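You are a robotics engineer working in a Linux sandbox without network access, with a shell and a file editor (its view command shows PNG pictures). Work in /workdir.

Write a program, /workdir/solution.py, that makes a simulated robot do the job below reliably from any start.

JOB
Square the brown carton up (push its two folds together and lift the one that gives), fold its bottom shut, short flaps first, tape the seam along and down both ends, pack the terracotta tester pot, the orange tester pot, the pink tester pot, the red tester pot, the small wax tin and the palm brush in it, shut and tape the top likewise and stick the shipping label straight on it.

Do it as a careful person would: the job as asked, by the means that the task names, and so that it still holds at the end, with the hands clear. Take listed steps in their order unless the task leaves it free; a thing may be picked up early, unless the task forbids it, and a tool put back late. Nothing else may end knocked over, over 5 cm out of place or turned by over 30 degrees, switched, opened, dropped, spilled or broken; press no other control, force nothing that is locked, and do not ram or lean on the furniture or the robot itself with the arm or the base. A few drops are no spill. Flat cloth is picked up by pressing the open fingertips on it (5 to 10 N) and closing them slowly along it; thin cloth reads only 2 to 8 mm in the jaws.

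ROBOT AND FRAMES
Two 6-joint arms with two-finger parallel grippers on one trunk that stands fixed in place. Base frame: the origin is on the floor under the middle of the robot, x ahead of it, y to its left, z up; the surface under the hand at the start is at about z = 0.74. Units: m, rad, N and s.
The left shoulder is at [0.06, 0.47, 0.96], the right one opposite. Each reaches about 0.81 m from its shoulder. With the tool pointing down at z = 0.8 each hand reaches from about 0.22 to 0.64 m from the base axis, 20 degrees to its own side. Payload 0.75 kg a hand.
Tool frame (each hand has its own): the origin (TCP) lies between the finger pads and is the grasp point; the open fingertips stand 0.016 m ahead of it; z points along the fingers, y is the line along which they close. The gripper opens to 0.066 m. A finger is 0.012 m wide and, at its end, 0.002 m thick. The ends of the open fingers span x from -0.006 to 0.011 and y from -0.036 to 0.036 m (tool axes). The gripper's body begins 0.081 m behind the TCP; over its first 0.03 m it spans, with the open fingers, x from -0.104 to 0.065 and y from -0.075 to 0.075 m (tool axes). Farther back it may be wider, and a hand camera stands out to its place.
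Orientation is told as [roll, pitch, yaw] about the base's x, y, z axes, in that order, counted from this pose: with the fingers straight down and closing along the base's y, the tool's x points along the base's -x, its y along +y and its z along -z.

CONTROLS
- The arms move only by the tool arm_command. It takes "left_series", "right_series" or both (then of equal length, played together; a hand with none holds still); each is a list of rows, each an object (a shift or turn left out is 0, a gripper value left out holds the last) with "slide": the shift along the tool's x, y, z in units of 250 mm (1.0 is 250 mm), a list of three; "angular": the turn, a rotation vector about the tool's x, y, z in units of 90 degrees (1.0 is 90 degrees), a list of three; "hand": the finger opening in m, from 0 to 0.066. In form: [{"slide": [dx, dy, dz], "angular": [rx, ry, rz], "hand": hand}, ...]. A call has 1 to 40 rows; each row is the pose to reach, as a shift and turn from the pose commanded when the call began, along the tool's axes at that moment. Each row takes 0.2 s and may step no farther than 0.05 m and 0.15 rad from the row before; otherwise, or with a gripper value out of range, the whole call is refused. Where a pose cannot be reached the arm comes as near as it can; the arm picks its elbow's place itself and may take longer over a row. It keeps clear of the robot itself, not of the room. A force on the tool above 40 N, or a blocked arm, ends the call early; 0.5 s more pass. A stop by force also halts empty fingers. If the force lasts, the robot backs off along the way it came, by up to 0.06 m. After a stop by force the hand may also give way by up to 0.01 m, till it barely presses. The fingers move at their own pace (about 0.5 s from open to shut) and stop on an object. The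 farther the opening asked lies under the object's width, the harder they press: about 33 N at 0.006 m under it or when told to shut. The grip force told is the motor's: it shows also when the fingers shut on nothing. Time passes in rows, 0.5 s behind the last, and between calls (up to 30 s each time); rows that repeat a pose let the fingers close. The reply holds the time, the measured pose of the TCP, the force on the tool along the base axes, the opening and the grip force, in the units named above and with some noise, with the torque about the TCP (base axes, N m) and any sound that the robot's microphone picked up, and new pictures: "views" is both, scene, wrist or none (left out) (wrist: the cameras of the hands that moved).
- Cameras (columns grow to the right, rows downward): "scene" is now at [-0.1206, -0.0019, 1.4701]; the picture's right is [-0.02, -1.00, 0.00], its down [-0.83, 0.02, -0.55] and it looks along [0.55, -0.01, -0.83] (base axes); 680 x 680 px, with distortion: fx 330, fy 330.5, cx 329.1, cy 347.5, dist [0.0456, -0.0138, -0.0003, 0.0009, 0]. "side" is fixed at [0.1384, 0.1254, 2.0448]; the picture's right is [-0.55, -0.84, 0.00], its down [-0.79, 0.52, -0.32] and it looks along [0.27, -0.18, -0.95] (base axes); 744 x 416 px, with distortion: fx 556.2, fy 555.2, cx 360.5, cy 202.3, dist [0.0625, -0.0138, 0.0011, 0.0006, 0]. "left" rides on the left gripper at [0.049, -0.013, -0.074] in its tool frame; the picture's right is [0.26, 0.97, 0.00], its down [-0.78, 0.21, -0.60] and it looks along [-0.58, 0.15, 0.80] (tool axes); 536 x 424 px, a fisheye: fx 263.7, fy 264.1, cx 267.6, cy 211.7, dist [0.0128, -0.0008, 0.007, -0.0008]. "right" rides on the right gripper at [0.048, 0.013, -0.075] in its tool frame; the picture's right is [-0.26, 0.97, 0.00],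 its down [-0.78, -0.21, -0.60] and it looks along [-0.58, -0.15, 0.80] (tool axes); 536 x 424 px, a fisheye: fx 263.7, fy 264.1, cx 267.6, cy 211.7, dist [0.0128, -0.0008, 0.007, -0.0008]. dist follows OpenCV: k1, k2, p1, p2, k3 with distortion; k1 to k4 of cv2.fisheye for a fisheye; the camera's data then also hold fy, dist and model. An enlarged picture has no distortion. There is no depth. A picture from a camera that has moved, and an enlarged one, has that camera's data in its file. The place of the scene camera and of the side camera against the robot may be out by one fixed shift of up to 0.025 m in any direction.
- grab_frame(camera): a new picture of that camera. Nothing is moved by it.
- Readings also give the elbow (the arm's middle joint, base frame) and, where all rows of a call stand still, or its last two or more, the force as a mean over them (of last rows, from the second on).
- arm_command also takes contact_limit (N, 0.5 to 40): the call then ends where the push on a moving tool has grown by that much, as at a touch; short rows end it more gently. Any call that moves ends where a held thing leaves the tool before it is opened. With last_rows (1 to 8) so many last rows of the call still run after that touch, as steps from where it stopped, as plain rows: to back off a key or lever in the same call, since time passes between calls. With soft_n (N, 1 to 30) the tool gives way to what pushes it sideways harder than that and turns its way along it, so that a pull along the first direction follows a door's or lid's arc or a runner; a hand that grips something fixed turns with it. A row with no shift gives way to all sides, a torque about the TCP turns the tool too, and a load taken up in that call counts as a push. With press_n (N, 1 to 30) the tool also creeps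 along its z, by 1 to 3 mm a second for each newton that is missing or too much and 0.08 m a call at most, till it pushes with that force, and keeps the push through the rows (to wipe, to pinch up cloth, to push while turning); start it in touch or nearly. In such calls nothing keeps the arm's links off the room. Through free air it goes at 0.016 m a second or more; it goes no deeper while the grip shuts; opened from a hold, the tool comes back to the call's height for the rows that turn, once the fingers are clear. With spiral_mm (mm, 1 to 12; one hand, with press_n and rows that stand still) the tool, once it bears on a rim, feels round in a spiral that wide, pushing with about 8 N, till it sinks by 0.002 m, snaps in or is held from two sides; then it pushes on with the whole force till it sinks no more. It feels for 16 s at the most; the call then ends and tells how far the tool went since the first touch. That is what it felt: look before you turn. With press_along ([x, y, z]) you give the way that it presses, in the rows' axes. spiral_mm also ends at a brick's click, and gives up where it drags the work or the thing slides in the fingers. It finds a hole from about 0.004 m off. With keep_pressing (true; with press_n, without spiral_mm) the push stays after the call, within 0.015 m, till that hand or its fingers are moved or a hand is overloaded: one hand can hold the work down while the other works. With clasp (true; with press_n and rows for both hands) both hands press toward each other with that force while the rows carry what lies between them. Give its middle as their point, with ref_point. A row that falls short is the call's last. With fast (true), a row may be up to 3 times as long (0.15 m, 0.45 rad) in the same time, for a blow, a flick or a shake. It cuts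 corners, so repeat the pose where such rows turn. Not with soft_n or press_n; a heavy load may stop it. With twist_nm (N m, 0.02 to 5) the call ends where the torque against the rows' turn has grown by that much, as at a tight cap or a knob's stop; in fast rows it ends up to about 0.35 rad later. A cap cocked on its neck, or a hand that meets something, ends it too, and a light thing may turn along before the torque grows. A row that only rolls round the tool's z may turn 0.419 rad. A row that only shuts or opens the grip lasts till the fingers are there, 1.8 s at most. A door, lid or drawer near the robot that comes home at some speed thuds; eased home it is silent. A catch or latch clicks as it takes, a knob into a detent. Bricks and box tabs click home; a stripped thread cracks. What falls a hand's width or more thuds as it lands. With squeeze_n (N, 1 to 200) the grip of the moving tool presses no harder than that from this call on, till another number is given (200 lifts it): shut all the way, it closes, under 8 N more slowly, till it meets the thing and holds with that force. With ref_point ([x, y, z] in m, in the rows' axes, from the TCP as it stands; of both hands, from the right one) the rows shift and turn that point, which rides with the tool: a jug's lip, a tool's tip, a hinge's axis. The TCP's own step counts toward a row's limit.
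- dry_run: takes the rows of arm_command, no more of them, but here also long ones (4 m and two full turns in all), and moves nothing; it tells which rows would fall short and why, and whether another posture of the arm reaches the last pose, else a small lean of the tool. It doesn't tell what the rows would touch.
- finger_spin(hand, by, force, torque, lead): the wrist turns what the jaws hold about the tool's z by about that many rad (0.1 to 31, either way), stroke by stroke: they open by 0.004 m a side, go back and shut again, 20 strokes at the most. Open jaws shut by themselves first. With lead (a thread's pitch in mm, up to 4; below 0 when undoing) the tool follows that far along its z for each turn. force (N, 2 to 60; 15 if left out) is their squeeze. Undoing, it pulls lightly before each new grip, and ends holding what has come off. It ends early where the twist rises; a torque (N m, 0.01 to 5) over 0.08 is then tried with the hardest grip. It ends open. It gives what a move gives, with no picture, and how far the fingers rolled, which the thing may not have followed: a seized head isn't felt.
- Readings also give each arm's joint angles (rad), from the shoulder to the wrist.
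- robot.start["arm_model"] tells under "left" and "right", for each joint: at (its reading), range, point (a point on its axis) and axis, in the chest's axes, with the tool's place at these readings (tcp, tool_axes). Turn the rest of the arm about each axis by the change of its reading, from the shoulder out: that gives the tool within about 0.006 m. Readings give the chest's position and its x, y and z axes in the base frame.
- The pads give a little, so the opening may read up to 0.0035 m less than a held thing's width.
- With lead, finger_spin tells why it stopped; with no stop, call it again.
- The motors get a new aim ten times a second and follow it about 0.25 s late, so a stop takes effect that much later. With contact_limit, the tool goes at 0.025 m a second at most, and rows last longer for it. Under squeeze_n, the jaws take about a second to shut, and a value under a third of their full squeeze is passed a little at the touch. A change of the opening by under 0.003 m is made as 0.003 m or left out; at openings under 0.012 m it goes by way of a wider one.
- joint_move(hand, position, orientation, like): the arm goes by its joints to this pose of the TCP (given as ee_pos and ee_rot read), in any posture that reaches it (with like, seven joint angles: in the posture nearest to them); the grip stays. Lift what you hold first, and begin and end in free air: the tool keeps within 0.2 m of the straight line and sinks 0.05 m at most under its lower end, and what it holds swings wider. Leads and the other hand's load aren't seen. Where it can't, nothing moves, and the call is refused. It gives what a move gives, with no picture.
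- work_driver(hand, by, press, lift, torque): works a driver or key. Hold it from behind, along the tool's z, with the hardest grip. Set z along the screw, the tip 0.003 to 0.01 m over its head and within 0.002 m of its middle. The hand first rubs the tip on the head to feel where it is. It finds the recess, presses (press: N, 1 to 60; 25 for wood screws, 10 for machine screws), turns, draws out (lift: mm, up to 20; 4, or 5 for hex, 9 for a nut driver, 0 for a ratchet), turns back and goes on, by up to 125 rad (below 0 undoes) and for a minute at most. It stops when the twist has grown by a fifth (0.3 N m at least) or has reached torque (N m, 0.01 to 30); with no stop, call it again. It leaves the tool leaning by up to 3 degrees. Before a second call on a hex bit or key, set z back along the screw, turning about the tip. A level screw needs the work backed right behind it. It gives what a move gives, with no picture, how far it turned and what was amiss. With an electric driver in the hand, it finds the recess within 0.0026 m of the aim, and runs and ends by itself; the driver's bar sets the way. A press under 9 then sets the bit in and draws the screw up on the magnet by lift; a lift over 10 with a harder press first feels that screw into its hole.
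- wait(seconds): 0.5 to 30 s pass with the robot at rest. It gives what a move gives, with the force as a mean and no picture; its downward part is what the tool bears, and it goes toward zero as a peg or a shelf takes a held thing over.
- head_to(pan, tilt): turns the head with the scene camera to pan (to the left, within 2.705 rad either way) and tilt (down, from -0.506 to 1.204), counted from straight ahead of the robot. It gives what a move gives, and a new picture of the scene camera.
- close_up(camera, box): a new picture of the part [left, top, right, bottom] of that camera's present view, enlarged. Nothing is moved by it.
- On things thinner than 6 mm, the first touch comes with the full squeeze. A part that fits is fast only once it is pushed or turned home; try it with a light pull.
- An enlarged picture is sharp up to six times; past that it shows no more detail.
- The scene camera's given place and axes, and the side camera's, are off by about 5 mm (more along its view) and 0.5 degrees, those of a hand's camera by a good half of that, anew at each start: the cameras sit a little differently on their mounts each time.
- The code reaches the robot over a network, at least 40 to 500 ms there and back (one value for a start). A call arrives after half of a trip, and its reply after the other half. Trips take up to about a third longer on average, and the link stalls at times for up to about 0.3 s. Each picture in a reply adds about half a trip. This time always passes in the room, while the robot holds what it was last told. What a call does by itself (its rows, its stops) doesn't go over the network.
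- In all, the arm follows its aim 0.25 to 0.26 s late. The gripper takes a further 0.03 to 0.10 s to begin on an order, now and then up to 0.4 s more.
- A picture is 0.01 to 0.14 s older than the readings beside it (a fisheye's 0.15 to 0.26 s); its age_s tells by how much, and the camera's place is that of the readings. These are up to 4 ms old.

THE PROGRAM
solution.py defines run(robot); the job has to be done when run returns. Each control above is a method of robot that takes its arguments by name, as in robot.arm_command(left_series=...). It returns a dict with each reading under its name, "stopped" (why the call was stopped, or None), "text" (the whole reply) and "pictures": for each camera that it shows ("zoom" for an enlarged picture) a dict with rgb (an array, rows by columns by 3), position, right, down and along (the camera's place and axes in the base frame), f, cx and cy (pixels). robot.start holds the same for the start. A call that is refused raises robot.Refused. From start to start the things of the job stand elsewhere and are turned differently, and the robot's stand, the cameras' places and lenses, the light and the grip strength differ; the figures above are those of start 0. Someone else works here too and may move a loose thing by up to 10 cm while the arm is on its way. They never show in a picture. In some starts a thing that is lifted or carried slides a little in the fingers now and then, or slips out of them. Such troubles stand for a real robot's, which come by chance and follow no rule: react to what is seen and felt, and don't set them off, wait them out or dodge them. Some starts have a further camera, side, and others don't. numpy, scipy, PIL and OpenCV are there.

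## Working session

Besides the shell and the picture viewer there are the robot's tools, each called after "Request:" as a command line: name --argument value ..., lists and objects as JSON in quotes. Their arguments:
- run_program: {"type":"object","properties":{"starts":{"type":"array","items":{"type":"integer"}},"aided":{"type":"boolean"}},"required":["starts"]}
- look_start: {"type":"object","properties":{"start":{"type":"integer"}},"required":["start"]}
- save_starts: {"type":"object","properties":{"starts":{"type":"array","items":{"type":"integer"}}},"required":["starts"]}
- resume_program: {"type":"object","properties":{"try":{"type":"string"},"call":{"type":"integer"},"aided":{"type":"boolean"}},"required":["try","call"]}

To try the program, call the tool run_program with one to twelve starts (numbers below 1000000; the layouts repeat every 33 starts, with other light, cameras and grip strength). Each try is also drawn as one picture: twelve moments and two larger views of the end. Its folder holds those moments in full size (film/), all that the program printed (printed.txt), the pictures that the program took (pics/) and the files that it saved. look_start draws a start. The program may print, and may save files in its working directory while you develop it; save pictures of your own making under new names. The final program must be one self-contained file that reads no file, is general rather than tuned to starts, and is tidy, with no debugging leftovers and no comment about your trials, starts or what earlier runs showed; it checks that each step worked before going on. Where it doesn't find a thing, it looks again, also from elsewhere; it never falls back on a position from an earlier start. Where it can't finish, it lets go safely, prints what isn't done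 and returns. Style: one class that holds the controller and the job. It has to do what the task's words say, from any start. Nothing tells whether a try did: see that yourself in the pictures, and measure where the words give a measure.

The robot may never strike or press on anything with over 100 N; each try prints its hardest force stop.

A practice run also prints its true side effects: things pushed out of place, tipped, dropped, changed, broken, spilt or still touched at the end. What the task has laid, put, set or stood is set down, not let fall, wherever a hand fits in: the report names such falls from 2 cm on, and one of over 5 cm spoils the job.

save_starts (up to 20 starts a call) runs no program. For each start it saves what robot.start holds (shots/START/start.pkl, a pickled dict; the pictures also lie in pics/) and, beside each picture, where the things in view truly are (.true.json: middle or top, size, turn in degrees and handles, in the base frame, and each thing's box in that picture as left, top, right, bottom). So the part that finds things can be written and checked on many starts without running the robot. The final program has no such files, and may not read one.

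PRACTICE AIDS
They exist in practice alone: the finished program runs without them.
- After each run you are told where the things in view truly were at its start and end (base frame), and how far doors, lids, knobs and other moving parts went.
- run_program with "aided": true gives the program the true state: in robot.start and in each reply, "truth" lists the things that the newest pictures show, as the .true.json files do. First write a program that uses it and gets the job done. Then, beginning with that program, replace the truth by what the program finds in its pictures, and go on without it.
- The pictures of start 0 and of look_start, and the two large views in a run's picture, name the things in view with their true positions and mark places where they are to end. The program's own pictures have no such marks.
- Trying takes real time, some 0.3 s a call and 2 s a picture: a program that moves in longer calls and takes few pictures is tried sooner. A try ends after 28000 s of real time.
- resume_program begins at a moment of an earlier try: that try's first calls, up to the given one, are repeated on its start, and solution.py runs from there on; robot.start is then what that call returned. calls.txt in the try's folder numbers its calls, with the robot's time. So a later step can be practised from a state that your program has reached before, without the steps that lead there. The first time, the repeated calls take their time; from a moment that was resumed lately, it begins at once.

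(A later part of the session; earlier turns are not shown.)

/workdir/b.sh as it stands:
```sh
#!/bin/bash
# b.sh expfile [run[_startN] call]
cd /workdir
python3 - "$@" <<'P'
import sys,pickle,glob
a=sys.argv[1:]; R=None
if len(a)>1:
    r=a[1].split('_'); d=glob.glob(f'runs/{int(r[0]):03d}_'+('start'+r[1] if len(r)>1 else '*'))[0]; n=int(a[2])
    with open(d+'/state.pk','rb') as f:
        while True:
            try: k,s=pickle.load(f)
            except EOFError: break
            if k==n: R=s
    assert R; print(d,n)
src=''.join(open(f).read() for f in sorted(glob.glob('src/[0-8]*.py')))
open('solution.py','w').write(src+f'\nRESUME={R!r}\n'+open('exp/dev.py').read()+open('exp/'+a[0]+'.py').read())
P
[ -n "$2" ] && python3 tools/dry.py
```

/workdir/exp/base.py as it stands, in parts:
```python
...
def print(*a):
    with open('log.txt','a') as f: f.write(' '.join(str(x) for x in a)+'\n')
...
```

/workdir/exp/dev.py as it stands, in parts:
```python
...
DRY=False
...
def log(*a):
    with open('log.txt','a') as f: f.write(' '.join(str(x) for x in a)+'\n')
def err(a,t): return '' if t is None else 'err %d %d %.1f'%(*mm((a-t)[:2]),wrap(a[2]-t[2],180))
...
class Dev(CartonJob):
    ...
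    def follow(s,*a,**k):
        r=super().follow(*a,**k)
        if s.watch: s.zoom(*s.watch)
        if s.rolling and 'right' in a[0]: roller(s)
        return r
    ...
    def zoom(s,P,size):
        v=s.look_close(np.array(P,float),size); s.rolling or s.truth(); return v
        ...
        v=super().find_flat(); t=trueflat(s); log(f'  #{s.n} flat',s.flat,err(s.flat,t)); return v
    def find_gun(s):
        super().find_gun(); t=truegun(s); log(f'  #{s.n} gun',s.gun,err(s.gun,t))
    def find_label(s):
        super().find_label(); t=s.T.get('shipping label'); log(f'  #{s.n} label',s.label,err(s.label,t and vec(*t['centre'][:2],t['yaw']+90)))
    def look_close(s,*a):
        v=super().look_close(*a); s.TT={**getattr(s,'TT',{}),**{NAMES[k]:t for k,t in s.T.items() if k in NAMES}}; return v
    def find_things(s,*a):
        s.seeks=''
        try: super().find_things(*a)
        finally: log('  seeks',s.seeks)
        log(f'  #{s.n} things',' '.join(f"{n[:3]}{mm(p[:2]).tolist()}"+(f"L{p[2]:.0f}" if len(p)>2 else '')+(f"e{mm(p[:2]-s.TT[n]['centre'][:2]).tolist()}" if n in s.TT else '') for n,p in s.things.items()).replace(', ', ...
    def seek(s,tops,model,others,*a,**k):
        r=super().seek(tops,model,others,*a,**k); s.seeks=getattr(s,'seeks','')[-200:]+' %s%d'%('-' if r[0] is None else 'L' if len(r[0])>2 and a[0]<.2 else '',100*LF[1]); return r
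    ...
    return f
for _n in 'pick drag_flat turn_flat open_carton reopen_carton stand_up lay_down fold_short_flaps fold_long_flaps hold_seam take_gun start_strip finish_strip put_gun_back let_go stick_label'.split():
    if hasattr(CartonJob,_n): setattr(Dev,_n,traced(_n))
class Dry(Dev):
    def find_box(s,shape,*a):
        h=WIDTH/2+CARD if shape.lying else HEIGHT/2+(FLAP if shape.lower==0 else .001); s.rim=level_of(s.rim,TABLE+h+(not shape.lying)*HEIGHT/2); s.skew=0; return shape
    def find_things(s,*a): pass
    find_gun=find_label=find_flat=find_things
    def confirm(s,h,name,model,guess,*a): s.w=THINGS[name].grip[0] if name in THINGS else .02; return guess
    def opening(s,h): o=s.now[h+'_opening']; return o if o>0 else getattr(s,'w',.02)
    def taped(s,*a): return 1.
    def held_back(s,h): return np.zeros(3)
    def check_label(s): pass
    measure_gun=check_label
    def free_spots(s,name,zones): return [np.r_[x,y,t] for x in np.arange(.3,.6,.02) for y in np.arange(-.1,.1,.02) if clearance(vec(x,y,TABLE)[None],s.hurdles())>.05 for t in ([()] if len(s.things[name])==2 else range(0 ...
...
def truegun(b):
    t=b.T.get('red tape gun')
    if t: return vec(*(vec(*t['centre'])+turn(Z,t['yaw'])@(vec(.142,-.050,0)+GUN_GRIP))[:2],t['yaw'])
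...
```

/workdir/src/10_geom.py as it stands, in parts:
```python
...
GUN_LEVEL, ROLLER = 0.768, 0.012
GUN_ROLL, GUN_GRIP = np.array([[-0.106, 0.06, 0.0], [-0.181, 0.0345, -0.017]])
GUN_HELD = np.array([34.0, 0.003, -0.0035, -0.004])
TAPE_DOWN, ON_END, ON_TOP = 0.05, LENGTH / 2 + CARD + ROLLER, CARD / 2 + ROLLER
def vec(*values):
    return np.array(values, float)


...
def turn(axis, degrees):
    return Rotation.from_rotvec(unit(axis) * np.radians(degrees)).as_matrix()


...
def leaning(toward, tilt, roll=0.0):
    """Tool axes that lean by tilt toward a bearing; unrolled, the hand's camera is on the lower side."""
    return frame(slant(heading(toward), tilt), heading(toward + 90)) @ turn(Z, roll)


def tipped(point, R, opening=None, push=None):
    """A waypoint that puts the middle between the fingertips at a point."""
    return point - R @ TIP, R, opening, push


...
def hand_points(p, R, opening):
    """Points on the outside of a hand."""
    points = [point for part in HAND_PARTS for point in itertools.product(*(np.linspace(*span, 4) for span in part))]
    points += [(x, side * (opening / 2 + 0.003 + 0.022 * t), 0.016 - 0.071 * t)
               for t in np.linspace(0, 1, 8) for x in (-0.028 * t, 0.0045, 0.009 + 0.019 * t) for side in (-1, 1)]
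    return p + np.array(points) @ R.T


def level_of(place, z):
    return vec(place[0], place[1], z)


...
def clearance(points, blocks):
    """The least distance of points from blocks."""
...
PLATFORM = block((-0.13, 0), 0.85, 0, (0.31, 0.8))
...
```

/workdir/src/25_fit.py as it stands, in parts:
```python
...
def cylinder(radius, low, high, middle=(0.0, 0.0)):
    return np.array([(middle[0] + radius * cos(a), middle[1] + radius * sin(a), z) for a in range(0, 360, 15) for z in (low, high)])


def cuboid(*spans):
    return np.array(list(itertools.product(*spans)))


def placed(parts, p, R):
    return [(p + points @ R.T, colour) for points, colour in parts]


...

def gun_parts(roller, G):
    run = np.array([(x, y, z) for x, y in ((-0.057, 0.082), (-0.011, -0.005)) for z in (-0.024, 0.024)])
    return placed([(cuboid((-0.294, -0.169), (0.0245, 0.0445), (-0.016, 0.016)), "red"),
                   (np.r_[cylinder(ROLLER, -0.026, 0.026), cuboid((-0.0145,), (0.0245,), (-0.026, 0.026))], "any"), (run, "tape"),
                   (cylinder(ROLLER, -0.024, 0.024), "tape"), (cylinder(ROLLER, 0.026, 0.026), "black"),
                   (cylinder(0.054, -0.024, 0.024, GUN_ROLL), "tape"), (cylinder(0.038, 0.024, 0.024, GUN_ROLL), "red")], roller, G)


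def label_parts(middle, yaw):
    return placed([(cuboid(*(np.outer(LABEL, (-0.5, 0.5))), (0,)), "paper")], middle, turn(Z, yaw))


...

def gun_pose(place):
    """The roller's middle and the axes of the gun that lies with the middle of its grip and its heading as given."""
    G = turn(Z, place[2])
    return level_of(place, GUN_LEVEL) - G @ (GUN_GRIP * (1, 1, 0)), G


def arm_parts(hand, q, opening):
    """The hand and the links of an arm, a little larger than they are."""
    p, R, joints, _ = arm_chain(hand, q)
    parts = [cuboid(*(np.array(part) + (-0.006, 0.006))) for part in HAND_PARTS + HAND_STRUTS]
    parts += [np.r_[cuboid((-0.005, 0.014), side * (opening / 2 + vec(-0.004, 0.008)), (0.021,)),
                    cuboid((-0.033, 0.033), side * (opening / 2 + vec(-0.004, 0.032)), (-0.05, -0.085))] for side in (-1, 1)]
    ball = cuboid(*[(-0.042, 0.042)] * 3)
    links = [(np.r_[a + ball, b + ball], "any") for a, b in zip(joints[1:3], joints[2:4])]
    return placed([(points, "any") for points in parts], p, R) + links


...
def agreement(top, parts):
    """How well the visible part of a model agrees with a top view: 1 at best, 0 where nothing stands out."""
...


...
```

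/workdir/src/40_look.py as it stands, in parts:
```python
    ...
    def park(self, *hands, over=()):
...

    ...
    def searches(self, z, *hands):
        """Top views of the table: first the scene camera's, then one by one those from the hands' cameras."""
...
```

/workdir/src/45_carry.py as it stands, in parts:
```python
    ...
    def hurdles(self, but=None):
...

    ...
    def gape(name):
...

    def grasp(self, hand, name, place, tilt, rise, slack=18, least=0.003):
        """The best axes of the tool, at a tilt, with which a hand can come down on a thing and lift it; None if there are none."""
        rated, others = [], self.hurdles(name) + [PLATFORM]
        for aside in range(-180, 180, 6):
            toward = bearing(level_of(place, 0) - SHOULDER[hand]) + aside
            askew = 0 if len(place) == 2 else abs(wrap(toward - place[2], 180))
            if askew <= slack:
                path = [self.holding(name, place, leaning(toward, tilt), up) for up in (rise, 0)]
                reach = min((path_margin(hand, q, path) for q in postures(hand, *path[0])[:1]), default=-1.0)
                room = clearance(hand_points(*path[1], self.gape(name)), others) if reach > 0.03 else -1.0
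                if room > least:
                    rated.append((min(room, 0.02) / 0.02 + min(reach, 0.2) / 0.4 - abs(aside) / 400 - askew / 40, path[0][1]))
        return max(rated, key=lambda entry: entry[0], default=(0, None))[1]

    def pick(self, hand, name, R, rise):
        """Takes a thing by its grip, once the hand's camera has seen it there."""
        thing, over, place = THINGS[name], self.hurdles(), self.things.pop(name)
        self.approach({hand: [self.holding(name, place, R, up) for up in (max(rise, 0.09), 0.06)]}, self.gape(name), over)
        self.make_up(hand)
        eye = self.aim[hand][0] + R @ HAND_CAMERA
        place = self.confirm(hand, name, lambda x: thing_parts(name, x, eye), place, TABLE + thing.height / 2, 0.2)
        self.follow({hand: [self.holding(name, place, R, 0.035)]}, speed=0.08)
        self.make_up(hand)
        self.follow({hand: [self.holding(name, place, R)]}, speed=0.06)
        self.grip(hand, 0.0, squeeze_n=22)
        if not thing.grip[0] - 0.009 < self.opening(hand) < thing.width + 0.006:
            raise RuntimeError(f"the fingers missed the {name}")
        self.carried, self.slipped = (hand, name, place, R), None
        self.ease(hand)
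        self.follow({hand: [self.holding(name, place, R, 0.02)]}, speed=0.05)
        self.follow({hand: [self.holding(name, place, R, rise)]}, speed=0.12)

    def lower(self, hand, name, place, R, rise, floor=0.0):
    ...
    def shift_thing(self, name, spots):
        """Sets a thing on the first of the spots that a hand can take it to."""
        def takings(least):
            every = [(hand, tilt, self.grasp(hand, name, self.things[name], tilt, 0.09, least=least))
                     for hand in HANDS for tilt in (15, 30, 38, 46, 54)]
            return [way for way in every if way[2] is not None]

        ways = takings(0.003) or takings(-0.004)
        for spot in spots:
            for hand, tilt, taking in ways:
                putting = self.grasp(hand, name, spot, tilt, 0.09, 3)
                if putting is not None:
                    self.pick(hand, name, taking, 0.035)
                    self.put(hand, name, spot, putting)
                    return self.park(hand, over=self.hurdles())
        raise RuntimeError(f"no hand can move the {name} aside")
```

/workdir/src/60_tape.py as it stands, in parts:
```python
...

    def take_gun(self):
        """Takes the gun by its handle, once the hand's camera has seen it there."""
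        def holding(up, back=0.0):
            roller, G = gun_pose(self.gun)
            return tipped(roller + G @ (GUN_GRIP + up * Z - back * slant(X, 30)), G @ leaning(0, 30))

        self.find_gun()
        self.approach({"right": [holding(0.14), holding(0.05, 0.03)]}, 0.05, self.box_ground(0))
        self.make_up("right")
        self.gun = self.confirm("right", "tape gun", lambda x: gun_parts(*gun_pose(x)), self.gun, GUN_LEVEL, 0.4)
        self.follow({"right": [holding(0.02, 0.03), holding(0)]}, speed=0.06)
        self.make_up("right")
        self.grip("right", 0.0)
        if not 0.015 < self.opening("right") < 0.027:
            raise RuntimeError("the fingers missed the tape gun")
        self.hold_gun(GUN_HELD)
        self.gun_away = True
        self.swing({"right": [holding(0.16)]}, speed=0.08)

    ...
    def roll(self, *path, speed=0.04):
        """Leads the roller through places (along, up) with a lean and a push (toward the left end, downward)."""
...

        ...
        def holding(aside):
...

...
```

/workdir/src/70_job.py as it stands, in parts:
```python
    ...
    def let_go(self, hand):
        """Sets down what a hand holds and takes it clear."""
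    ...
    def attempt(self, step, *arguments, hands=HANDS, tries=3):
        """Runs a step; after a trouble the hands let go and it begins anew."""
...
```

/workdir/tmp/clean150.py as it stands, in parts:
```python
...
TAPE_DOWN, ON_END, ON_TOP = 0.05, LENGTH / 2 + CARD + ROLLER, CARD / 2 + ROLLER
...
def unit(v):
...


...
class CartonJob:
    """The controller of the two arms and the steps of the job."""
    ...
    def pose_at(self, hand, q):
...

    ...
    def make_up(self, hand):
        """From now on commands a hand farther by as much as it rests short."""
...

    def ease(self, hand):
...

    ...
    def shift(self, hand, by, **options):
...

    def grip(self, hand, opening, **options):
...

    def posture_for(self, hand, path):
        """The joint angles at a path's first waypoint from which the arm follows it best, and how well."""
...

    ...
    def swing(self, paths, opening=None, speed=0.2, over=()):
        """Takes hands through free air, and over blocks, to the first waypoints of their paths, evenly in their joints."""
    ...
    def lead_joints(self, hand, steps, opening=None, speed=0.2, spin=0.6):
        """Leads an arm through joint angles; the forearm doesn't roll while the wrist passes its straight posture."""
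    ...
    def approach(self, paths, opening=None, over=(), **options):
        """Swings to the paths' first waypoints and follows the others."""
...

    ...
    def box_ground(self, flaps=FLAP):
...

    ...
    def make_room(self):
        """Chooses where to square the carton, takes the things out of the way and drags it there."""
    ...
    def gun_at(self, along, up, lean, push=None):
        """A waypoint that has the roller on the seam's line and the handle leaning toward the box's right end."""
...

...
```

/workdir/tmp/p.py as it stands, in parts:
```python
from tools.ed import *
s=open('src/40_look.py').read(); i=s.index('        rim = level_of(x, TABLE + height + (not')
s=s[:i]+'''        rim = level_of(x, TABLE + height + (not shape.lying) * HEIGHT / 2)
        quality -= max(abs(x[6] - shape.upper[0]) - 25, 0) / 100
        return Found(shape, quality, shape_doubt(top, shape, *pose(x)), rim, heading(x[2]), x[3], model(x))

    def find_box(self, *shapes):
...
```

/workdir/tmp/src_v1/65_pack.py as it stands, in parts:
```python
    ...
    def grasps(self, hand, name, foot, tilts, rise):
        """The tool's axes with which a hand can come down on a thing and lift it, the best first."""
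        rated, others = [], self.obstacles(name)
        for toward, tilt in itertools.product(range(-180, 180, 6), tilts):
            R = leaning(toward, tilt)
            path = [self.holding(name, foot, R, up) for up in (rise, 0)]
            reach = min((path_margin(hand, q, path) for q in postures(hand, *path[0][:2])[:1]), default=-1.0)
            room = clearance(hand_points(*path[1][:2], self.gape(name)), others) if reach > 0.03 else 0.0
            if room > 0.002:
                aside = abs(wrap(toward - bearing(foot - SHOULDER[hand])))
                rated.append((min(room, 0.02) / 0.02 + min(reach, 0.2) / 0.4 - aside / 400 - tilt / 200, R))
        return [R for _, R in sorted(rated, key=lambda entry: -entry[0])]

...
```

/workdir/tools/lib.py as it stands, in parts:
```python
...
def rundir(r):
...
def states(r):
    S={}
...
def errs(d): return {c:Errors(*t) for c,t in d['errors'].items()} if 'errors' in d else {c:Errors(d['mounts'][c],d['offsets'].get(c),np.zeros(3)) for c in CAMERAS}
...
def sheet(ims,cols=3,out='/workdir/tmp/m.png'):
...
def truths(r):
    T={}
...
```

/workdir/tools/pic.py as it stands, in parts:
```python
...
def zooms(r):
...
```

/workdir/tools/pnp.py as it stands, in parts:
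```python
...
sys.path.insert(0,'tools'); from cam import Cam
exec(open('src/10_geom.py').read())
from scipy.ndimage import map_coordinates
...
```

View /workdir/tmp/m.png

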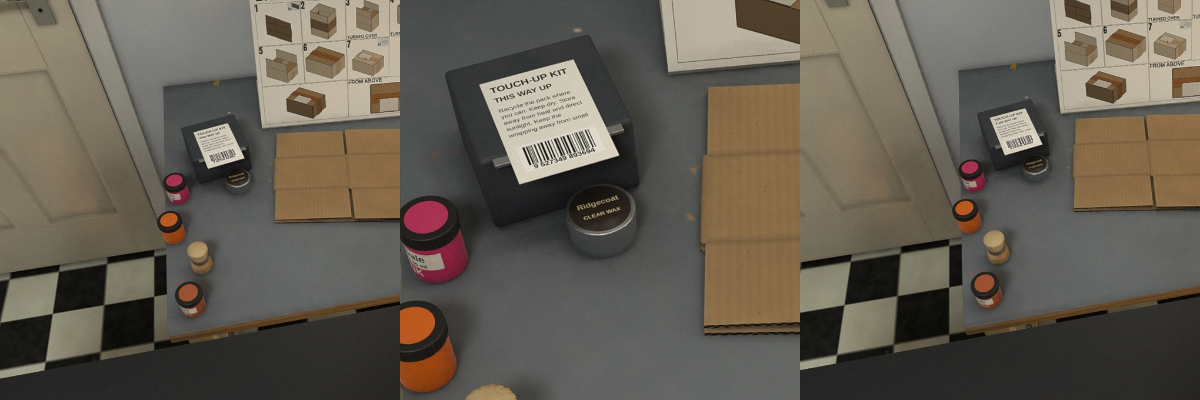

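```bash
cd /workdir && cat src/65_pack.py | sed -n 1,50p; cat > tmp/t.py <<'E'
from tools.pic import *
z=zooms('151_47'); T=truths('151_47'); print([k for k in z if 290<k<308], [k for k in z if 940<k<956])
for k in (296,944): print(T[k].get('red tape gun'))
d=rundir('151_47'); R=sorted(glob.glob(d+'/pics/*_right.png'),key=lambda f:int(os.path.basename(f).split('_')[0])); n0=int(os.path.basename(z[296]).split('_')[0])
R=[f for f in R if int(os.path.basename(f).split('_')[0])>n0][:2]; print(R)
ims=[cv2.imread(f)[...,::-1] for f in [z[296],z[944],R[1]]]
sheet([cv2.resize(i[i.shape[0]//6:i.shape[0]*2//3,i.shape[1]//8:i.shape[1]*5//8] if k<2 else i,(450,450)) for k,i in enumerate(ims)],3)
E
./py tmp/t.py
```

```text
    # ------------------------------------------------------------------ packing

    def pack(self, name):
        """Sets a thing down in the emptiest place in the box; one that the right hand can't take is only brought nearer."""
        rise = HEIGHT + FLAP + 0.02
        taking = self.grasp("right", name, self.things[name], PACKING_TILT, rise)
        if taking is None:
            spots = sorted(self.free_spots(name, []), key=lambda spot: np.linalg.norm((self.on_box(-0.22, 0.05, 0))[:2] - spot[:2]))
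            return self.shift_thing(name, (spot for spot in spots if self.grasp("right", name, spot, PACKING_TILT, rise, 6) is not None))
        self.pick("right", name, taking, rise)
        number = self.filled.argmin()
        along, across, toward = PLACES[number]
        place = np.r_[self.on_box(along, across, 0)[:2], self.carried[2][2:]]
        R = leaning(bearing(self.axis) + toward, PACKING_TILT)
        floor = max(FLOOR, TABLE + 0.038 - (self.holding(name, place, R)[0] + R @ PAD)[2])
        up = self.filled[number] = self.lower("right", name, place, R, rise, floor)
        height = THINGS[name].height if len(place) == 2 else THINGS[name].width
        if up + height > HEIGHT:
            raise RuntimeError("something lies in the way in the box")
        self.release("right", name, rise - up)
        self.filled[number] += height
        self.packed.append(name)

    # ------------------------------------------------------------------ labelling

    def label_paths(self, aside, roll):
        """The left hand's waypoints for peeling the label off and for laying it, when it is pinched at an angle."""
        def peeling(along, up):
            point = level_of(self.label, LABEL_LEVEL + up) + (along - LABEL[0] / 2) * heading(self.label[2])
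            return tipped(point, leaning(self.label[2] + aside, 78, roll))

        def laying(along, up, tilt, back=0.0):
            toward = bearing(self.axis) + aside
            return tipped(self.on_box(along, LABEL_ACROSS, up) - back * heading(toward), leaning(toward, tilt, roll))

        pinch = peeling(0.016, 0)
        near = [(pinch[0] - back * heading(self.label[2] + aside) + up * Z, pinch[1]) for back, up in ((0.06, 0.1), (0.04, 0.002))]
        return (near + [pinch] + [peeling(*step) for step in ((0.016, 0.015), (0.022, 0.04), (0.022, 0.07), (-0.02, 0.11))],
                [laying(-0.035, 0.09, 78), laying(-0.033, 0.045, 78), laying(-0.04, 0.025, 76), laying(-0.042, 0.008, 72),
                 laying(-0.042, 0.012, 72), laying(-0.042, 0.014, 72, 0.032), laying(-0.042, 0.05, 72, 0.09)])

    def stick_label(self):
        """The left hand peels the label off by its free end and lays it; the right hand presses it on."""
        def rating(choice):
            peel, lay = self.label_paths(*choice)
            room = min(clearance(hand_points(*waypoint[:2], 0.024), self.box_ground(0)) for waypoint in peel)
            return min(self.posture_for("left", peel)[0], self.posture_for("left", lay)[0], 10 * room, 0.15) - abs(choice[0]) / 2000

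        def right(along, across, up, push=None):
[295, 296] [941, 942, 943, 944]
{'name': 'red tape gun', 'centre': [0.45, -0.392, 0.789], 'size': [0.307, 0.125, 0.058], 'yaw': -9.0, 'tilt': 90, 'foot_top_z': [0.676, 0.903], 'handles': [[0.358, -0.378, 0.772]]}
None
['/workdir/runs/151_start47/pics/343_right.png', '/workdir/runs/151_start47/pics/348_right.png']
```

View /workdir/tmp/m.png

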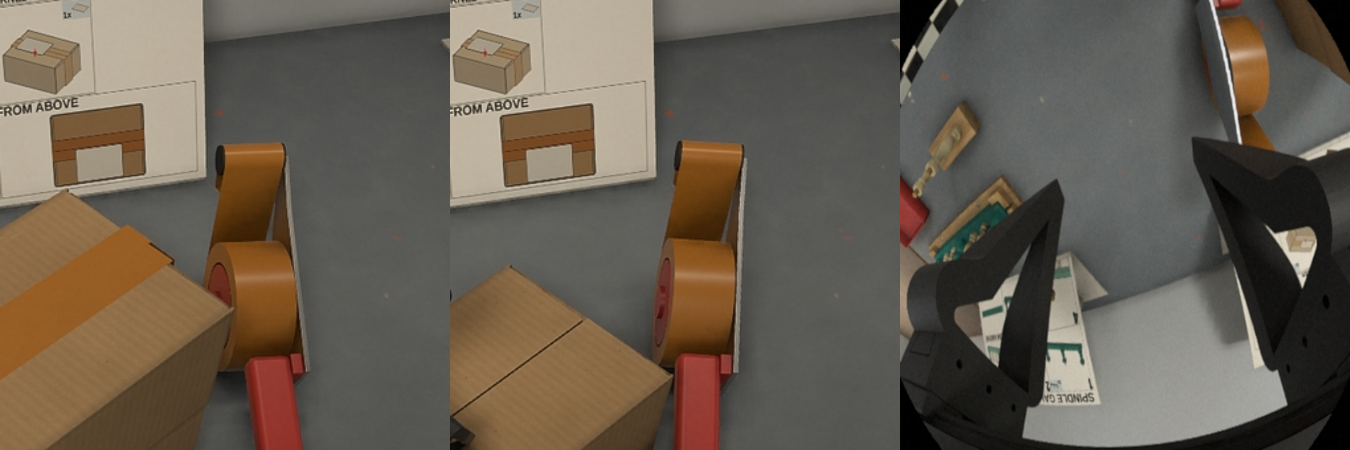

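```bash
cd /workdir && cat > tmp/e.py <<'E'
from tools.ed import *
sub('src/10_geom.py','''GUN_HELD =''','''# The ways that it can rest, as the turn about its length, the rise of its nose and the level of its roller.
ON_PLATE, ON_EDGE = (0, 0, GUN_LEVEL), [(-90, 21.3, 0.888), (90, 7.1, 0.752)]
GUN_HELD =''')
cut('src/25_fit.py','def gun_parts(','def label_parts(','''def gun_parts(roller, G, eye=None):
    """The tape gun, seen from its hub's side or from an eye."""
    run = np.array([(x, y, z) for x, y in ((-0.057, 0.082), (-0.011, -0.005)) for z in (-0.024, 0.024)])
    face = [(cylinder(ROLLER, 0.026, 0.026), "black"), (cylinder(0.038, 0.024, 0.024, GUN_ROLL), "red")]
    if eye is not None and (eye - roller) @ G[:, 2] < 0:
        face = [(cuboid((-0.17, 0.005), (0, 0.07), (-0.026,)), "any")]
    return placed([(cuboid((-0.294, -0.169), (0.0245, 0.0445), (-0.016, 0.016)), "red"),
                   (np.r_[cylinder(ROLLER, -0.026, 0.026), cuboid((-0.0145,), (0.0245,), (-0.026, 0.026))], "any"), (run, "tape"),
                   (cylinder(ROLLER, -0.024, 0.024), "tape"), (cylinder(0.054, -0.024, 0.024, GUN_ROLL), "tape")] + face, roller, G)


''')
cut('src/25_fit.py','def gun_pose(','def arm_parts(','''def gun_pose(place, rest=ON_PLATE):
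    """The roller's middle and the axes of the gun that rests with the middle of its grip and its heading as given."""
    G = turn(Z, place[2]) @ turn(Y, -rest[1]) @ turn(X, rest[0])
    return level_of(place - G @ (GUN_GRIP * (1, 1, 0)), rest[2]), G


''')
cut('src/40_look.py','    def find_gun(','    def find_label(','''    def spot_gun(self, tops, rest):
        """The place of the tape gun if it shows resting in a way, with its handle seen, and how well that fits."""
        def model(place):
            return gun_parts(*gun_pose(place, rest), tops[0]["view"]["p"])

        place, top = self.seek(list(tops), model, range(-180, 180, 10), 0.42, on_table=False)
        return (agreement(top, model(place)), place) if top and agreement(top, model(place)[:1]) > 0.4 else (0, None)

    def find_gun(self):
        """Finds the tape gun; gives the way that it rests, which may be on its edge after a slip."""
        for tops in self.searches(GUN_LEVEL, "right"):
            found = {rest: self.spot_gun(tops, rest) for rest in [ON_PLATE] + ON_EDGE * self.gun_away}
            rest = max(found, key=lambda rest: found[rest][0])
            if found[rest][0]:
                self.gun = found[rest][1]
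                return rest
        raise RuntimeError("the tape gun is not to be seen")

''')
sub('src/60_tape.py','''    def take_gun(self):''','''    def tip_gun(self, rest):
        """Tips the gun that stands on its edge over onto its plate, by a push at the top of its roll."""
        def rating(path):
            room = min(clearance(hand_points(*waypoint, 0), self.box_ground(0) + [PLATFORM]) for waypoint in path)
            return min(self.posture_for("right", path)[0], 10 * room, 0.2)

        roller, G = gun_pose(self.gun, rest)
        top = roller + G @ GUN_ROLL + 0.038 * Z
        paths = [[tipped(top + out * G[:, 2] + up * Z, leaning(self.gun[2] + aside, tilt))[:2] for out, up in ((0.05, 0.12), (0.05, 0), (-0.04, 0))]
                 for tilt in (0, 15, 30) for aside in (0, 180)]
        self.approach({"right": max(paths, key=rating)}, 0.0, self.box_ground(0), speed=0.05)
        self.shift("right", 0.12 * Z)
        self.park("right", over=self.box_ground(0))

    def take_gun(self):''','''        self.find_gun()
        self.approach({"right": [holding(0.14)''','''        rest = self.find_gun()
        if rest != ON_PLATE:
            self.tip_gun(rest)
            if self.find_gun() != ON_PLATE:
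                raise RuntimeError("the tape gun stays on its edge")
        self.approach({"right": [holding(0.14)''')
sub('exp/dev.py',"super().find_gun(); t=truegun(s); log(f'  #{s.n} gun',s.gun,err(s.gun,t))",
"""s.gq=''
        try: r=super().find_gun()
        finally: log('  gunq',s.gq,{k:v for k,v in s.T.get('red tape gun',{}).items() if k in('centre','yaw','tilt')})
        t=truegun(s); log(f'  #{s.n} gun',s.gun,r[0],err(s.gun,t)); return r
    def spot_gun(s,*a):
        r=super().spot_gun(*a); s.gq+=' %d'%(100*r[0]); return r""",
"    find_gun=find_label=find_flat=find_things","    find_label=find_flat=find_things\n    def find_gun(s): return ON_PLATE","take_gun start_strip","tip_gun take_gun start_strip")
E
./py tmp/e.py; cat > exp/e102.py <<'E'
def script(b):
    b.attempt(b.tidy_gun,hands=['right'],tries=2)
    b.zoom(vec(.5,-.45,.77),.6)
E
./b.sh e102 151_47 294
```

```text
runs/151_start47 294
DRY t=34 ok
```

Request:
resume_program --try "151_start47" --call 294 --aided true

```text
start 47: the program ran to its end; ended at 666 s after 37 calls; force stops 0; side effects: none; picture: runs/152_start47/film.png
truly, at the start (base frame, m): brown carton middle [0.433, -0.185, 0.742], turned -69.0 degrees; terracotta tester pot middle [0.317, 0.06, 0.766], turned 131.0 degrees; brown carton inside top [0.391, -0.201, 0.823], turned -69.0 degrees; orange tester pot middle [0.292, 0.185, 0.766], turned 35.0 degrees; pink tester pot middle [0.403, -0.006, 0.766], turned -156.0 degrees; red tester pot middle [0.512, 0.069, 0.766], turned 18.0 degrees; small wax tin middle [0.411, 0.082, 0.754], turned -22.0 degrees; palm brush middle [0.325, -0.023, 0.771], turned 12.0 degrees; shipping label middle [0.618, 0.059, 0.815], turned -78.0 degrees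; brown carton left wall middle [0.422, -0.156, 0.748], turned to 2.0 degrees (shut 90.0, open 0.0); brown carton left bottom flap middle [0.34, -0.188, 0.748], turned to 0.0 degrees (shut 90.0, open 0.0); brown carton left top flap middle [0.503, -0.125, 0.748], turned to 0.0 degrees (shut 90.0, open 0.0); brown carton front bottom flap middle [0.347, -0.217, 0.742], turned to 0.0 degrees (shut 90.0, open 0.0); label feeder middle [0.644, 0.065, 0.777], turned -78.0 degrees; brown carton front top flap middle [0.518, -0.152, 0.742], turned to 0.0 degrees (shut 90.0, open 0.0); brown carton back bottom flap middle [0.405, -0.367, 0.751], turned to 0.0 degrees (shut 90.0, open 0.0)
truly, at the end (base frame, m): brown carton middle [0.319, -0.22, 0.871], turned -60.0 degrees; terracotta tester pot middle [0.547, 0.172, 0.766], turned 175.0 degrees; brown carton inside top [0.39, -0.179, 0.916], turned -60.0 degrees; orange tester pot middle [0.292, 0.185, 0.766], turned 35.0 degrees; pink tester pot middle [0.469, 0.132, 0.766], turned -135.0 degrees; red tester pot middle [0.512, 0.069, 0.766], turned 18.0 degrees; small wax tin middle [0.411, 0.082, 0.754], turned -22.0 degrees; palm brush middle [0.35, 0.131, 0.771], turned 17.0 degrees; shipping label middle [0.618, 0.059, 0.815], turned -78.0 degrees; brown carton right wall middle [0.446, -0.278, 0.871], turned to 88.5 degrees (shut 90.0, open 0.0); brown carton right bottom flap middle [0.427, -0.242, 0.918], turned to 90.0 degrees (shut 90.0, open 0.0); red tape gun middle [0.484, -0.521, 0.769], turned 4.0 degrees; brown carton front bottom flap middle [0.354, -0.2, 0.922], turned to 90.2 degrees (shut 90.0, open 0.0); brown carton right top flap middle [0.446, -0.278, 0.784], turned to 0.0 degrees (shut 90.0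, open 0.0); spindle middle [0.365, -0.815, 0.808], turned -90.0 degrees; brown carton front top flap middle [0.318, -0.22, 0.78], turned to -0.7 degrees (shut 90.0, open 0.0)
truly, parts that move: brown carton left wall turns from 90 (shut) to 0 (open) degrees: 2 at the start, 2 to 135 on the way, 88.5 at the end; brown carton left bottom flap turns from 90 (shut) to 0 (open) degrees: 0 at the start, 0 to 103.3 on the way, 90 at the end; brown carton left top flap turns from 90 (shut) to 0 (open) degrees: 0 at the start, 0 to 0 on the way, -0 at the end; brown carton front bottom flap turns from 90 (shut) to 0 (open) degrees: 0 at the start, -0.2 to 90.3 on the way, 90.2 at the end; brown carton front top flap turns from 90 (shut) to 0 (open) degrees: 0 at the start, -3.9 to 0.1 on the way, -0.7 at the end; brown carton back bottom flap turns from 90 (shut) to 0 (open) degrees: 0 at the start, 0 to 90.3 on the way, 90.3 at the end; brown carton back wall turns from 90 (shut) to 0 (open) degrees: 178 at the start, 45 to 178 on the way, 91.5 at the end; brown carton back top flap turns from 90 (shut) to 0 (open) degrees: 0 at the start, 0 to 4.1 on the way, 1.6 at the end
```

```bash
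cd /workdir; cut -c1-170 runs/152_start47/log.txt
```

```text
#294 t=597 real=0 > take_gun
  gunq  0 77 62 {'centre': [0.45, -0.392, 0.789], 'yaw': -9.0, 'tilt': 90}
  #298 gun [ 0.418 -0.39  -8.607] -90 err 9 11 0.4
#298 t=597 real=11 > tip_gun
  gunq  84 0 46 {'centre': [0.427, -0.515, 0.769], 'yaw': -25.0, 'tilt': 0}
  #308 gun [  0.388  -0.516 -24.025] 0 err 3 -4 1.0
  #313 confirm [-4  2] q 0.67 err [-2 -2]
#318 t=640 real=48 > put_gun_back
  @331 brown carton [0.319, -0.22, 0.871] y-60.0 t90 | red tape gun [0.484, -0.521, 0.769] y4.0 t0 | Bb=90 Fb=90 Ft=-1 Rb=90 Rw=88
end #331 t=666 real=73
```

```bash
cd /workdir && cat > tmp/e.py <<'E'
from tools.ed import *
sub('src/45_carry.py','''    def grasp(self, hand''','''    def room_at(self, name, place, R):
        return clearance(hand_points(*self.holding(name, place, R), self.gape(name)), self.hurdles(name) + [PLATFORM])

    def way_in(self, name, place, R):
        """The shift from a thing to where the hand comes down: none, or back from whatever overhangs it."""
        return -0.04 * (self.room_at(name, place, R) < -0.004) * unit(level_of(R[:, 2], 0))[:len(place)]

    def grasp(self, hand''','''        rated, others = [], self.hurdles(name) + [PLATFORM]
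''','''        rated = []
''','''                path = [self.holding(name, place, leaning(toward, tilt), up) for up in (rise, 0)]
''','''                R = leaning(toward, tilt)
                path = [self.holding(name, place, R, up) for up in (rise, 0)]
''','''                room = clearance(hand_points(*path[1], self.gape(name)), others) if reach > 0.03 else -1.0
                if room > least:
''','''                room = self.room_at(name, place, R) if reach > 0.03 else -1.0
                if room > least and self.room_at(name, place + self.way_in(name, place, R), R) >= -0.004:
''','askew / 40, path[0][1]))','askew / 40, R))',
'''        self.approach({hand: [self.holding(name, place, R, up) for up in (max(rise, 0.09), 0.06)]}, self.gape(name), over)
''','''        back = self.way_in(name, place, R)
        self.approach({hand: [self.holding(name, place + back, R, up) for up in (max(rise, 0.09), 0.06)]}, self.gape(name), over)
''','''        self.follow({hand: [self.holding(name, place, R, 0.035)]}, speed=0.08)
        self.make_up(hand)
        self.follow({hand: [self.holding(name, place, R)]}, speed=0.06)
''','''        self.follow({hand: [self.holding(name, place + back, R, 0.035)]}, speed=0.08)
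        self.make_up(hand)
        self.follow({hand: [self.holding(name, at, R) for at in [place + back] * int(back.any()) + [place]]}, speed=0.06)
''','''        self.carried, self.slipped = (hand, name, place, R), None
        self.ease(hand)
        self.follow({hand: [self.holding(name, place, R, 0.02)]}, speed=0.05)
        self.follow({hand: [self.holding(name, place, R, rise)]}, speed=0.12)
''','''        self.carried, self.slipped = (hand, name, place + back, R), None
        self.ease(hand)
        self.follow({hand: [self.holding(name, place + back, R, 0.02)]}, speed=0.05)
        self.follow({hand: [self.holding(name, place + back, R, rise)]}, speed=0.12)
''','ways = takings(0.003) or takings(-0.004)','ways = takings(0.003) or takings(-0.004) or takings(-0.01) or takings(-0.02)')
E
./py tmp/e.py; cat > exp/e103.py <<'E'
def script(b):
    b.find_things()
    if not DRY: b.TT={}
    ms=b.move_flat; b.SKIP=b.SKIP+('move_flat',); b.move_flat=lambda p:None
    b.make_room()
    b.zoom(vec(.55,0,.77),.5); b.find_label()
E
./b.sh e103 151_33 185
```

```text
runs/151_start33 185
DRY t=0 ok
```

Request:
resume_program --try "151_start33" --call 185 --aided true

```text
start 33: the program ran to its end; ended at 344 s after 46 calls; force stops 0; side effects: none; picture: runs/153_start33/film.png
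truly, at the start (base frame, m): terracotta tester pot middle [0.328, -0.081, 0.766], turned -155.0 degrees; brown carton inside top [0.508, -0.178, 0.823], turned -100.0 degrees; orange tester pot middle [0.449, 0.143, 0.766], turned 113.0 degrees; pink tester pot middle [0.291, -0.003, 0.766], turned -177.0 degrees; red tester pot middle [0.373, 0.012, 0.766], turned 157.0 degrees; small wax tin middle [0.462, 0.035, 0.754], turned -81.0 degrees; palm brush middle [0.319, -0.188, 0.771], turned 37.0 degrees; shipping label middle [0.61, 0.033, 0.815], turned -78.0 degrees; brown carton left bottom flap middle [0.471, -0.141, 0.748], turned to 0.0 degrees (shut 90.0, open 0.0); brown carton front bottom flap middle [0.462, -0.17, 0.742], turned to 0.0 degrees (shut 90.0, open 0.0); label feeder middle [0.636, 0.038, 0.777], turned -78.0 degrees; brown carton back bottom flap middle [0.435, -0.327, 0.751], turned to 0.0 degrees (shut 90.0, open 0.0); brown carton right bottom flap middle [0.433, -0.357, 0.745], turned to -0.0 degrees (shut 90.0, open 0.0); brown carton left wall middle [0.557, -0.156, 0.748], turned to 2.0 degrees (shut 90.0, open 0.0); brown carton back wall middle [0.525, -0.343, 0.751], turned to 178.0 degrees (shut 90.0, open 0.0); brown carton left top flap middle [0.643, -0.171, 0.748], turned to 0.0 degrees (shut 90.0, open 0.0)
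truly, at the end (base frame, m): brown carton middle [0.552, -0.185, 0.742], turned -100.0 degrees; terracotta tester pot middle [0.287, 0.113, 0.766], turned -148.0 degrees; brown carton inside top [0.508, -0.178, 0.823], turned -100.0 degrees; orange tester pot middle [0.449, 0.143, 0.766], turned 113.0 degrees; pink tester pot middle [0.548, 0.13, 0.766], turned -154.0 degrees; red tester pot middle [0.291, -0.607, 0.766], turned 39.0 degrees; small wax tin middle [0.486, 0.058, 0.754], turned -48.0 degrees; palm brush middle [0.368, 0.093, 0.771], turned 21.0 degrees; shipping label middle [0.61, 0.033, 0.815], turned -78.0 degrees; red tape gun middle [0.464, -0.547, 0.769], turned -8.0 degrees; brown carton right bottom flap middle [0.433, -0.357, 0.745], turned to -0.0 degrees (shut 90.0, open 0.0); brown carton back bottom flap middle [0.435, -0.327, 0.751], turned to 0.0 degrees (shut 90.0, open 0.0); brown carton back wall middle [0.525, -0.343, 0.751], turned to 178.0 degrees (shut 90.0, open 0.0); spindle middle [0.365, -0.865, 0.808], turned -90.0 degrees; brown carton back top flap middle [0.615, -0.358, 0.751], turned to 0.0 degrees (shut 90.0, open 0.0)
truly, parts that move: brown carton left bottom flap turns from 90 (shut) to 0 (open) degrees: 0 at the start, 0 to 0 on the way, 0 at the end; brown carton front bottom flap turns from 90 (shut) to 0 (open) degrees: 0 at the start, 0 to 0 on the way, 0 at the end; brown carton back bottom flap turns from 90 (shut) to 0 (open) degrees: 0 at the start, 0 to 0 on the way, 0 at the end; brown carton right bottom flap turns from 90 (shut) to 0 (open) degrees: -0 at the start, -0 to -0 on the way, -0 at the end; brown carton left wall turns from 90 (shut) to 0 (open) degrees: 2 at the start, 2 to 2 on the way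, 2 at the end; brown carton back wall turns from 90 (shut) to 0 (open) degrees: 178 at the start, 178 to 178 on the way, 178 at the end; brown carton left top flap turns from 90 (shut) to 0 (open) degrees: 0 at the start, 0 to 0 on the way, 0 at the end; brown carton back top flap turns from 90 (shut) to 0 (open) degrees: 0 at the start, 0 to 0 on the way, 0 at the end
```

```bash
cd /workdir; cat > exp/e104.py <<'E'
FR=(.3,.5,.15,.65,.4,.0,.22,.57,.8,.35)
def script(b):
    for f in FR:
        b.attempt(b.take_gun,hands=['right'],tries=2)
        b.swing({"right": [b.gun_at(0.2, 0.06, 40), b.gun_at(0.13, -TAPE_DOWN, 52), b.gun_at(0.12, 0.03, 35)]})
        roller,G=gun_pose(b.gun_home); goal=(roller+G@b.in_hand[0]+.16*Z,G@b.in_hand[1])
        q0=b.q['right']; q1=b.posture_for('right',[goal])[1]
        b.lead_joints('right',[q0+(f+.01)*(q1-q0)])
        b.grip('right',.05); b.in_hand=None; b.let_go('right')
        b.look_close(vec(.5,-.45,.77),.9); log('DROP',f,b.T.get('red tape gun'))
        if DRY: break
E
./b.sh e104 152_47 331
```

```text
runs/152_start47 331
DRY t=39 ok
```

Request:
resume_program --try "152_start47" --call 331 --aided true

```text
start 47: the program ran to its end; ended at 768 s after 56 calls; force stops 0; side effects: none; picture: runs/154_start47/film.png
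truly, at the start (base frame, m): brown carton middle [0.433, -0.185, 0.742], turned -69.0 degrees; terracotta tester pot middle [0.317, 0.06, 0.766], turned 131.0 degrees; brown carton inside top [0.391, -0.201, 0.823], turned -69.0 degrees; orange tester pot middle [0.292, 0.185, 0.766], turned 35.0 degrees; pink tester pot middle [0.403, -0.006, 0.766], turned -156.0 degrees; red tester pot middle [0.512, 0.069, 0.766], turned 18.0 degrees; small wax tin middle [0.411, 0.082, 0.754], turned -22.0 degrees; palm brush middle [0.325, -0.023, 0.771], turned 12.0 degrees; shipping label middle [0.618, 0.059, 0.815], turned -78.0 degrees; brown carton left wall middle [0.422, -0.156, 0.748], turned to 2.0 degrees (shut 90.0, open 0.0); brown carton left bottom flap middle [0.34, -0.188, 0.748], turned to 0.0 degrees (shut 90.0, open 0.0); brown carton left top flap middle [0.503, -0.125, 0.748], turned to 0.0 degrees (shut 90.0, open 0.0); brown carton front bottom flap middle [0.347, -0.217, 0.742], turned to 0.0 degrees (shut 90.0, open 0.0); label feeder middle [0.644, 0.065, 0.777], turned -78.0 degrees; brown carton front top flap middle [0.518, -0.152, 0.742], turned to 0.0 degrees (shut 90.0, open 0.0); brown carton back bottom flap middle [0.405, -0.367, 0.751], turned to 0.0 degrees (shut 90.0, open 0.0)
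truly, at the end (base frame, m): brown carton middle [0.319, -0.22, 0.871], turned -60.0 degrees; terracotta tester pot middle [0.547, 0.172, 0.766], turned 175.0 degrees; brown carton inside top [0.39, -0.179, 0.916], turned -60.0 degrees; orange tester pot middle [0.292, 0.185, 0.766], turned 35.0 degrees; pink tester pot middle [0.469, 0.132, 0.766], turned -135.0 degrees; red tester pot middle [0.512, 0.069, 0.766], turned 18.0 degrees; small wax tin middle [0.411, 0.082, 0.754], turned -22.0 degrees; palm brush middle [0.35, 0.131, 0.771], turned 17.0 degrees; shipping label middle [0.618, 0.059, 0.815], turned -78.0 degrees; brown carton right wall middle [0.446, -0.278, 0.871], turned to 88.5 degrees (shut 90.0, open 0.0); brown carton right bottom flap middle [0.427, -0.242, 0.918], turned to 90.0 degrees (shut 90.0, open 0.0); brown carton front bottom flap middle [0.354, -0.2, 0.922], turned to 90.2 degrees (shut 90.0, open 0.0); brown carton right top flap middle [0.446, -0.278, 0.784], turned to 0.0 degrees (shut 90.0, open 0.0); spindle middle [0.365, -0.815, 0.808], turned -90.0 degrees; brown carton front top flap middle [0.318, -0.22, 0.78], turned to -0.7 degrees (shut 90.0, open 0.0); red tape gun middle [0.492, -0.762, 0.768], turned 165.0 degrees
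truly, parts that move: brown carton left wall turns from 90 (shut) to 0 (open) degrees: 2 at the start, 2 to 88.5 on the way, 88.5 at the end; brown carton left bottom flap turns from 90 (shut) to 0 (open) degrees: 0 at the start, 0 to 90 on the way, 90 at the end; brown carton left top flap turns from 90 (shut) to 0 (open) degrees: 0 at the start, 0 to 0 on the way, 0 at the end; brown carton front bottom flap turns from 90 (shut) to 0 (open) degrees: 0 at the start, 0 to 90.2 on the way, 90.2 at the end; brown carton front top flap turns from 90 (shut) to 0 (open) degrees: 0 at the start, -0.7 to 0 on the way, -0.7 at the end; brown carton back bottom flap turns from 90 (shut) to 0 (open) degrees: 0 at the start, 0 to 90.3 on the way, 90.3 at the end; brown carton right wall turns from 90 (shut) to 0 (open) degrees: 88.5 at the start, 88.5 to 88.5 on the way, 88.5 at the end; brown carton right bottom flap turns from 90 (shut) to 0 (open) degrees: 90 at the start, 90 to 90 on the way, 90 at the end
Trouble: the tape gun is not to be seen.
Trouble: the tape gun is not to be seen.
```

```bash
cd /workdir && grep "DROP\|gunq\|!!\|end\|Error" runs/154_start47/log.txt | sed "s/'name': 'red tape gun', //; s/'size': [^]]*], //; s/'foot_top_z': [^]]*], //" | cut -c1-150
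```

```text
  gunq  83 {'centre': [0.484, -0.521, 0.769], 'yaw': 4.0, 'tilt': 0}
DROP 0.3 {'centre': [0.49, -0.741, 0.767], 'yaw': 172.0, 'tilt': 176, 'handles': [[0.579, -0.771, 0.761]]}
  gunq  0 0 0 0 0 0 0 0 0 {'centre': [0.491, -0.75, 0.767], 'yaw': 170.0, 'tilt': 175}
#367 !! take_gun: the tape gun is not to be seen
  gunq  0 0 0 0 0 0 0 0 0 {'centre': [0.492, -0.758, 0.767], 'yaw': 166.0, 'tilt': 176}
#383 !! take_gun: the tape gun is not to be seen
line 2164, in run line 2223, in script line 1909, in attempt line 1603, in take_gun line 2103, in find_gun line 1103, in find_gun RuntimeError: the ta
end #387 t=768 real=101
```

```bash
cd /workdir && cat > tmp/t.py <<'E'
from tools.pic import *
S=states('151_47'); d=pickle.loads(S[286]); b=CartonJob.__new__(CartonJob); b.__dict__.update(d); b.errors=errs(d)
print(open(rundir('151_47')+'/calls.txt').read().split('\n')[281:292])
for n in (286,287,288,289,290,291):
    e=pickle.loads(S[n]); p,R=e['aim']['right']; print(n,p,e['q']['right'],e['now']['right_opening'],e['now']['right_ee_pos'])
roller,G=gun_pose(b.gun_home); goal=(roller+G@b.in_hand[0]+.16*Z,G@b.in_hand[1])
q0=b.q['right']; q1=b.posture_for('right',[goal])[1]
for t in np.linspace(0,1,6):
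    p,R=b.pose_at('right',q0+t*(q1-q0)); G=R@b.in_hand[1].T; print(round(t,1),p,p-G@b.in_hand[0],'nose',G[:,0],'z',G[:,2])
E
./py tmp/t.py
```

```text
['282 561.5 s joint_move', '283 562.3 s arm_command', '284 563.3 s arm_command', '285 571.9 s arm_command', '286 573.9 s arm_command', '287 581.1 s arm_command', '288 582.3 s arm_command', '289 583.1 s joint_move', '290 586.2 s arm_command', '291 587.5 s arm_command', '292 589.4 s arm_command']Traceback (most recent call last):
  File "/workdir/tmp/t.py", line 5, in <module>
    e=pickle.loads(S[n]); p,R=e['aim']['right']; print(n,p,e['q']['right'],e['now']['right_opening'],e['now']['right_ee_pos'])
                                                                           ~^^^^^^^
KeyError: 'now'
```

```bash
cd /workdir && sed -i "s/,e\['now'\]\['right_opening'\],e\['now'\]\['right_ee_pos'\]//; /calls.txt/d" tmp/t.py && ./py tmp/t.py
```

```text
286 [ 0.564 -0.483  1.105] [-0.376  0.298  1.357 -2.083 -1.38  -0.726]
287 [ 0.45  -0.537  0.942] [-0.341 -0.101  2.287 -2.275 -0.439  1.771]
288 [ 0.43  -0.543  0.926] [-0.337 -0.131  2.373 -2.293 -0.35   2.005]
289 [ 0.43  -0.543  0.926] [-0.337 -0.131  2.373 -2.293 -0.35   2.005]
290 [ 0.441 -0.523  0.867] [-0.334  0.078  2.419 -1.542 -0.37   1.218]
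291 [ 0.441 -0.523  0.877] [-0.334  0.046  2.411 -1.646 -0.372  1.331]
0.0 [ 0.564 -0.483  1.105] [ 0.489 -0.355  0.982] nose [-0.321  0.557 -0.766] z [-0.866 -0.499 -0.   ]
0.2 [ 0.557 -0.491  1.07 ] [ 0.512 -0.315  1.007] nose [-0.267  0.834 -0.482] z [-0.941 -0.118  0.316]
0.4 [ 0.54  -0.503  1.033] [ 0.569 -0.313  1.019] nose [ 0.045  0.975 -0.216] z [-0.76   0.174  0.626]
0.6 [ 0.512 -0.516  0.995] [ 0.627 -0.362  1.006] nose [ 0.473  0.88  -0.046] z [-0.442  0.283  0.851]
0.8 [ 0.475 -0.529  0.959] [ 0.652 -0.453  0.972] nose [0.837 0.548 0.013] z [-0.147  0.201  0.968]
1.0 [ 0.43  -0.543  0.926] [ 0.622 -0.564  0.928] nose [0.997 0.072 0.   ] z [-0.  0.  1.]
```

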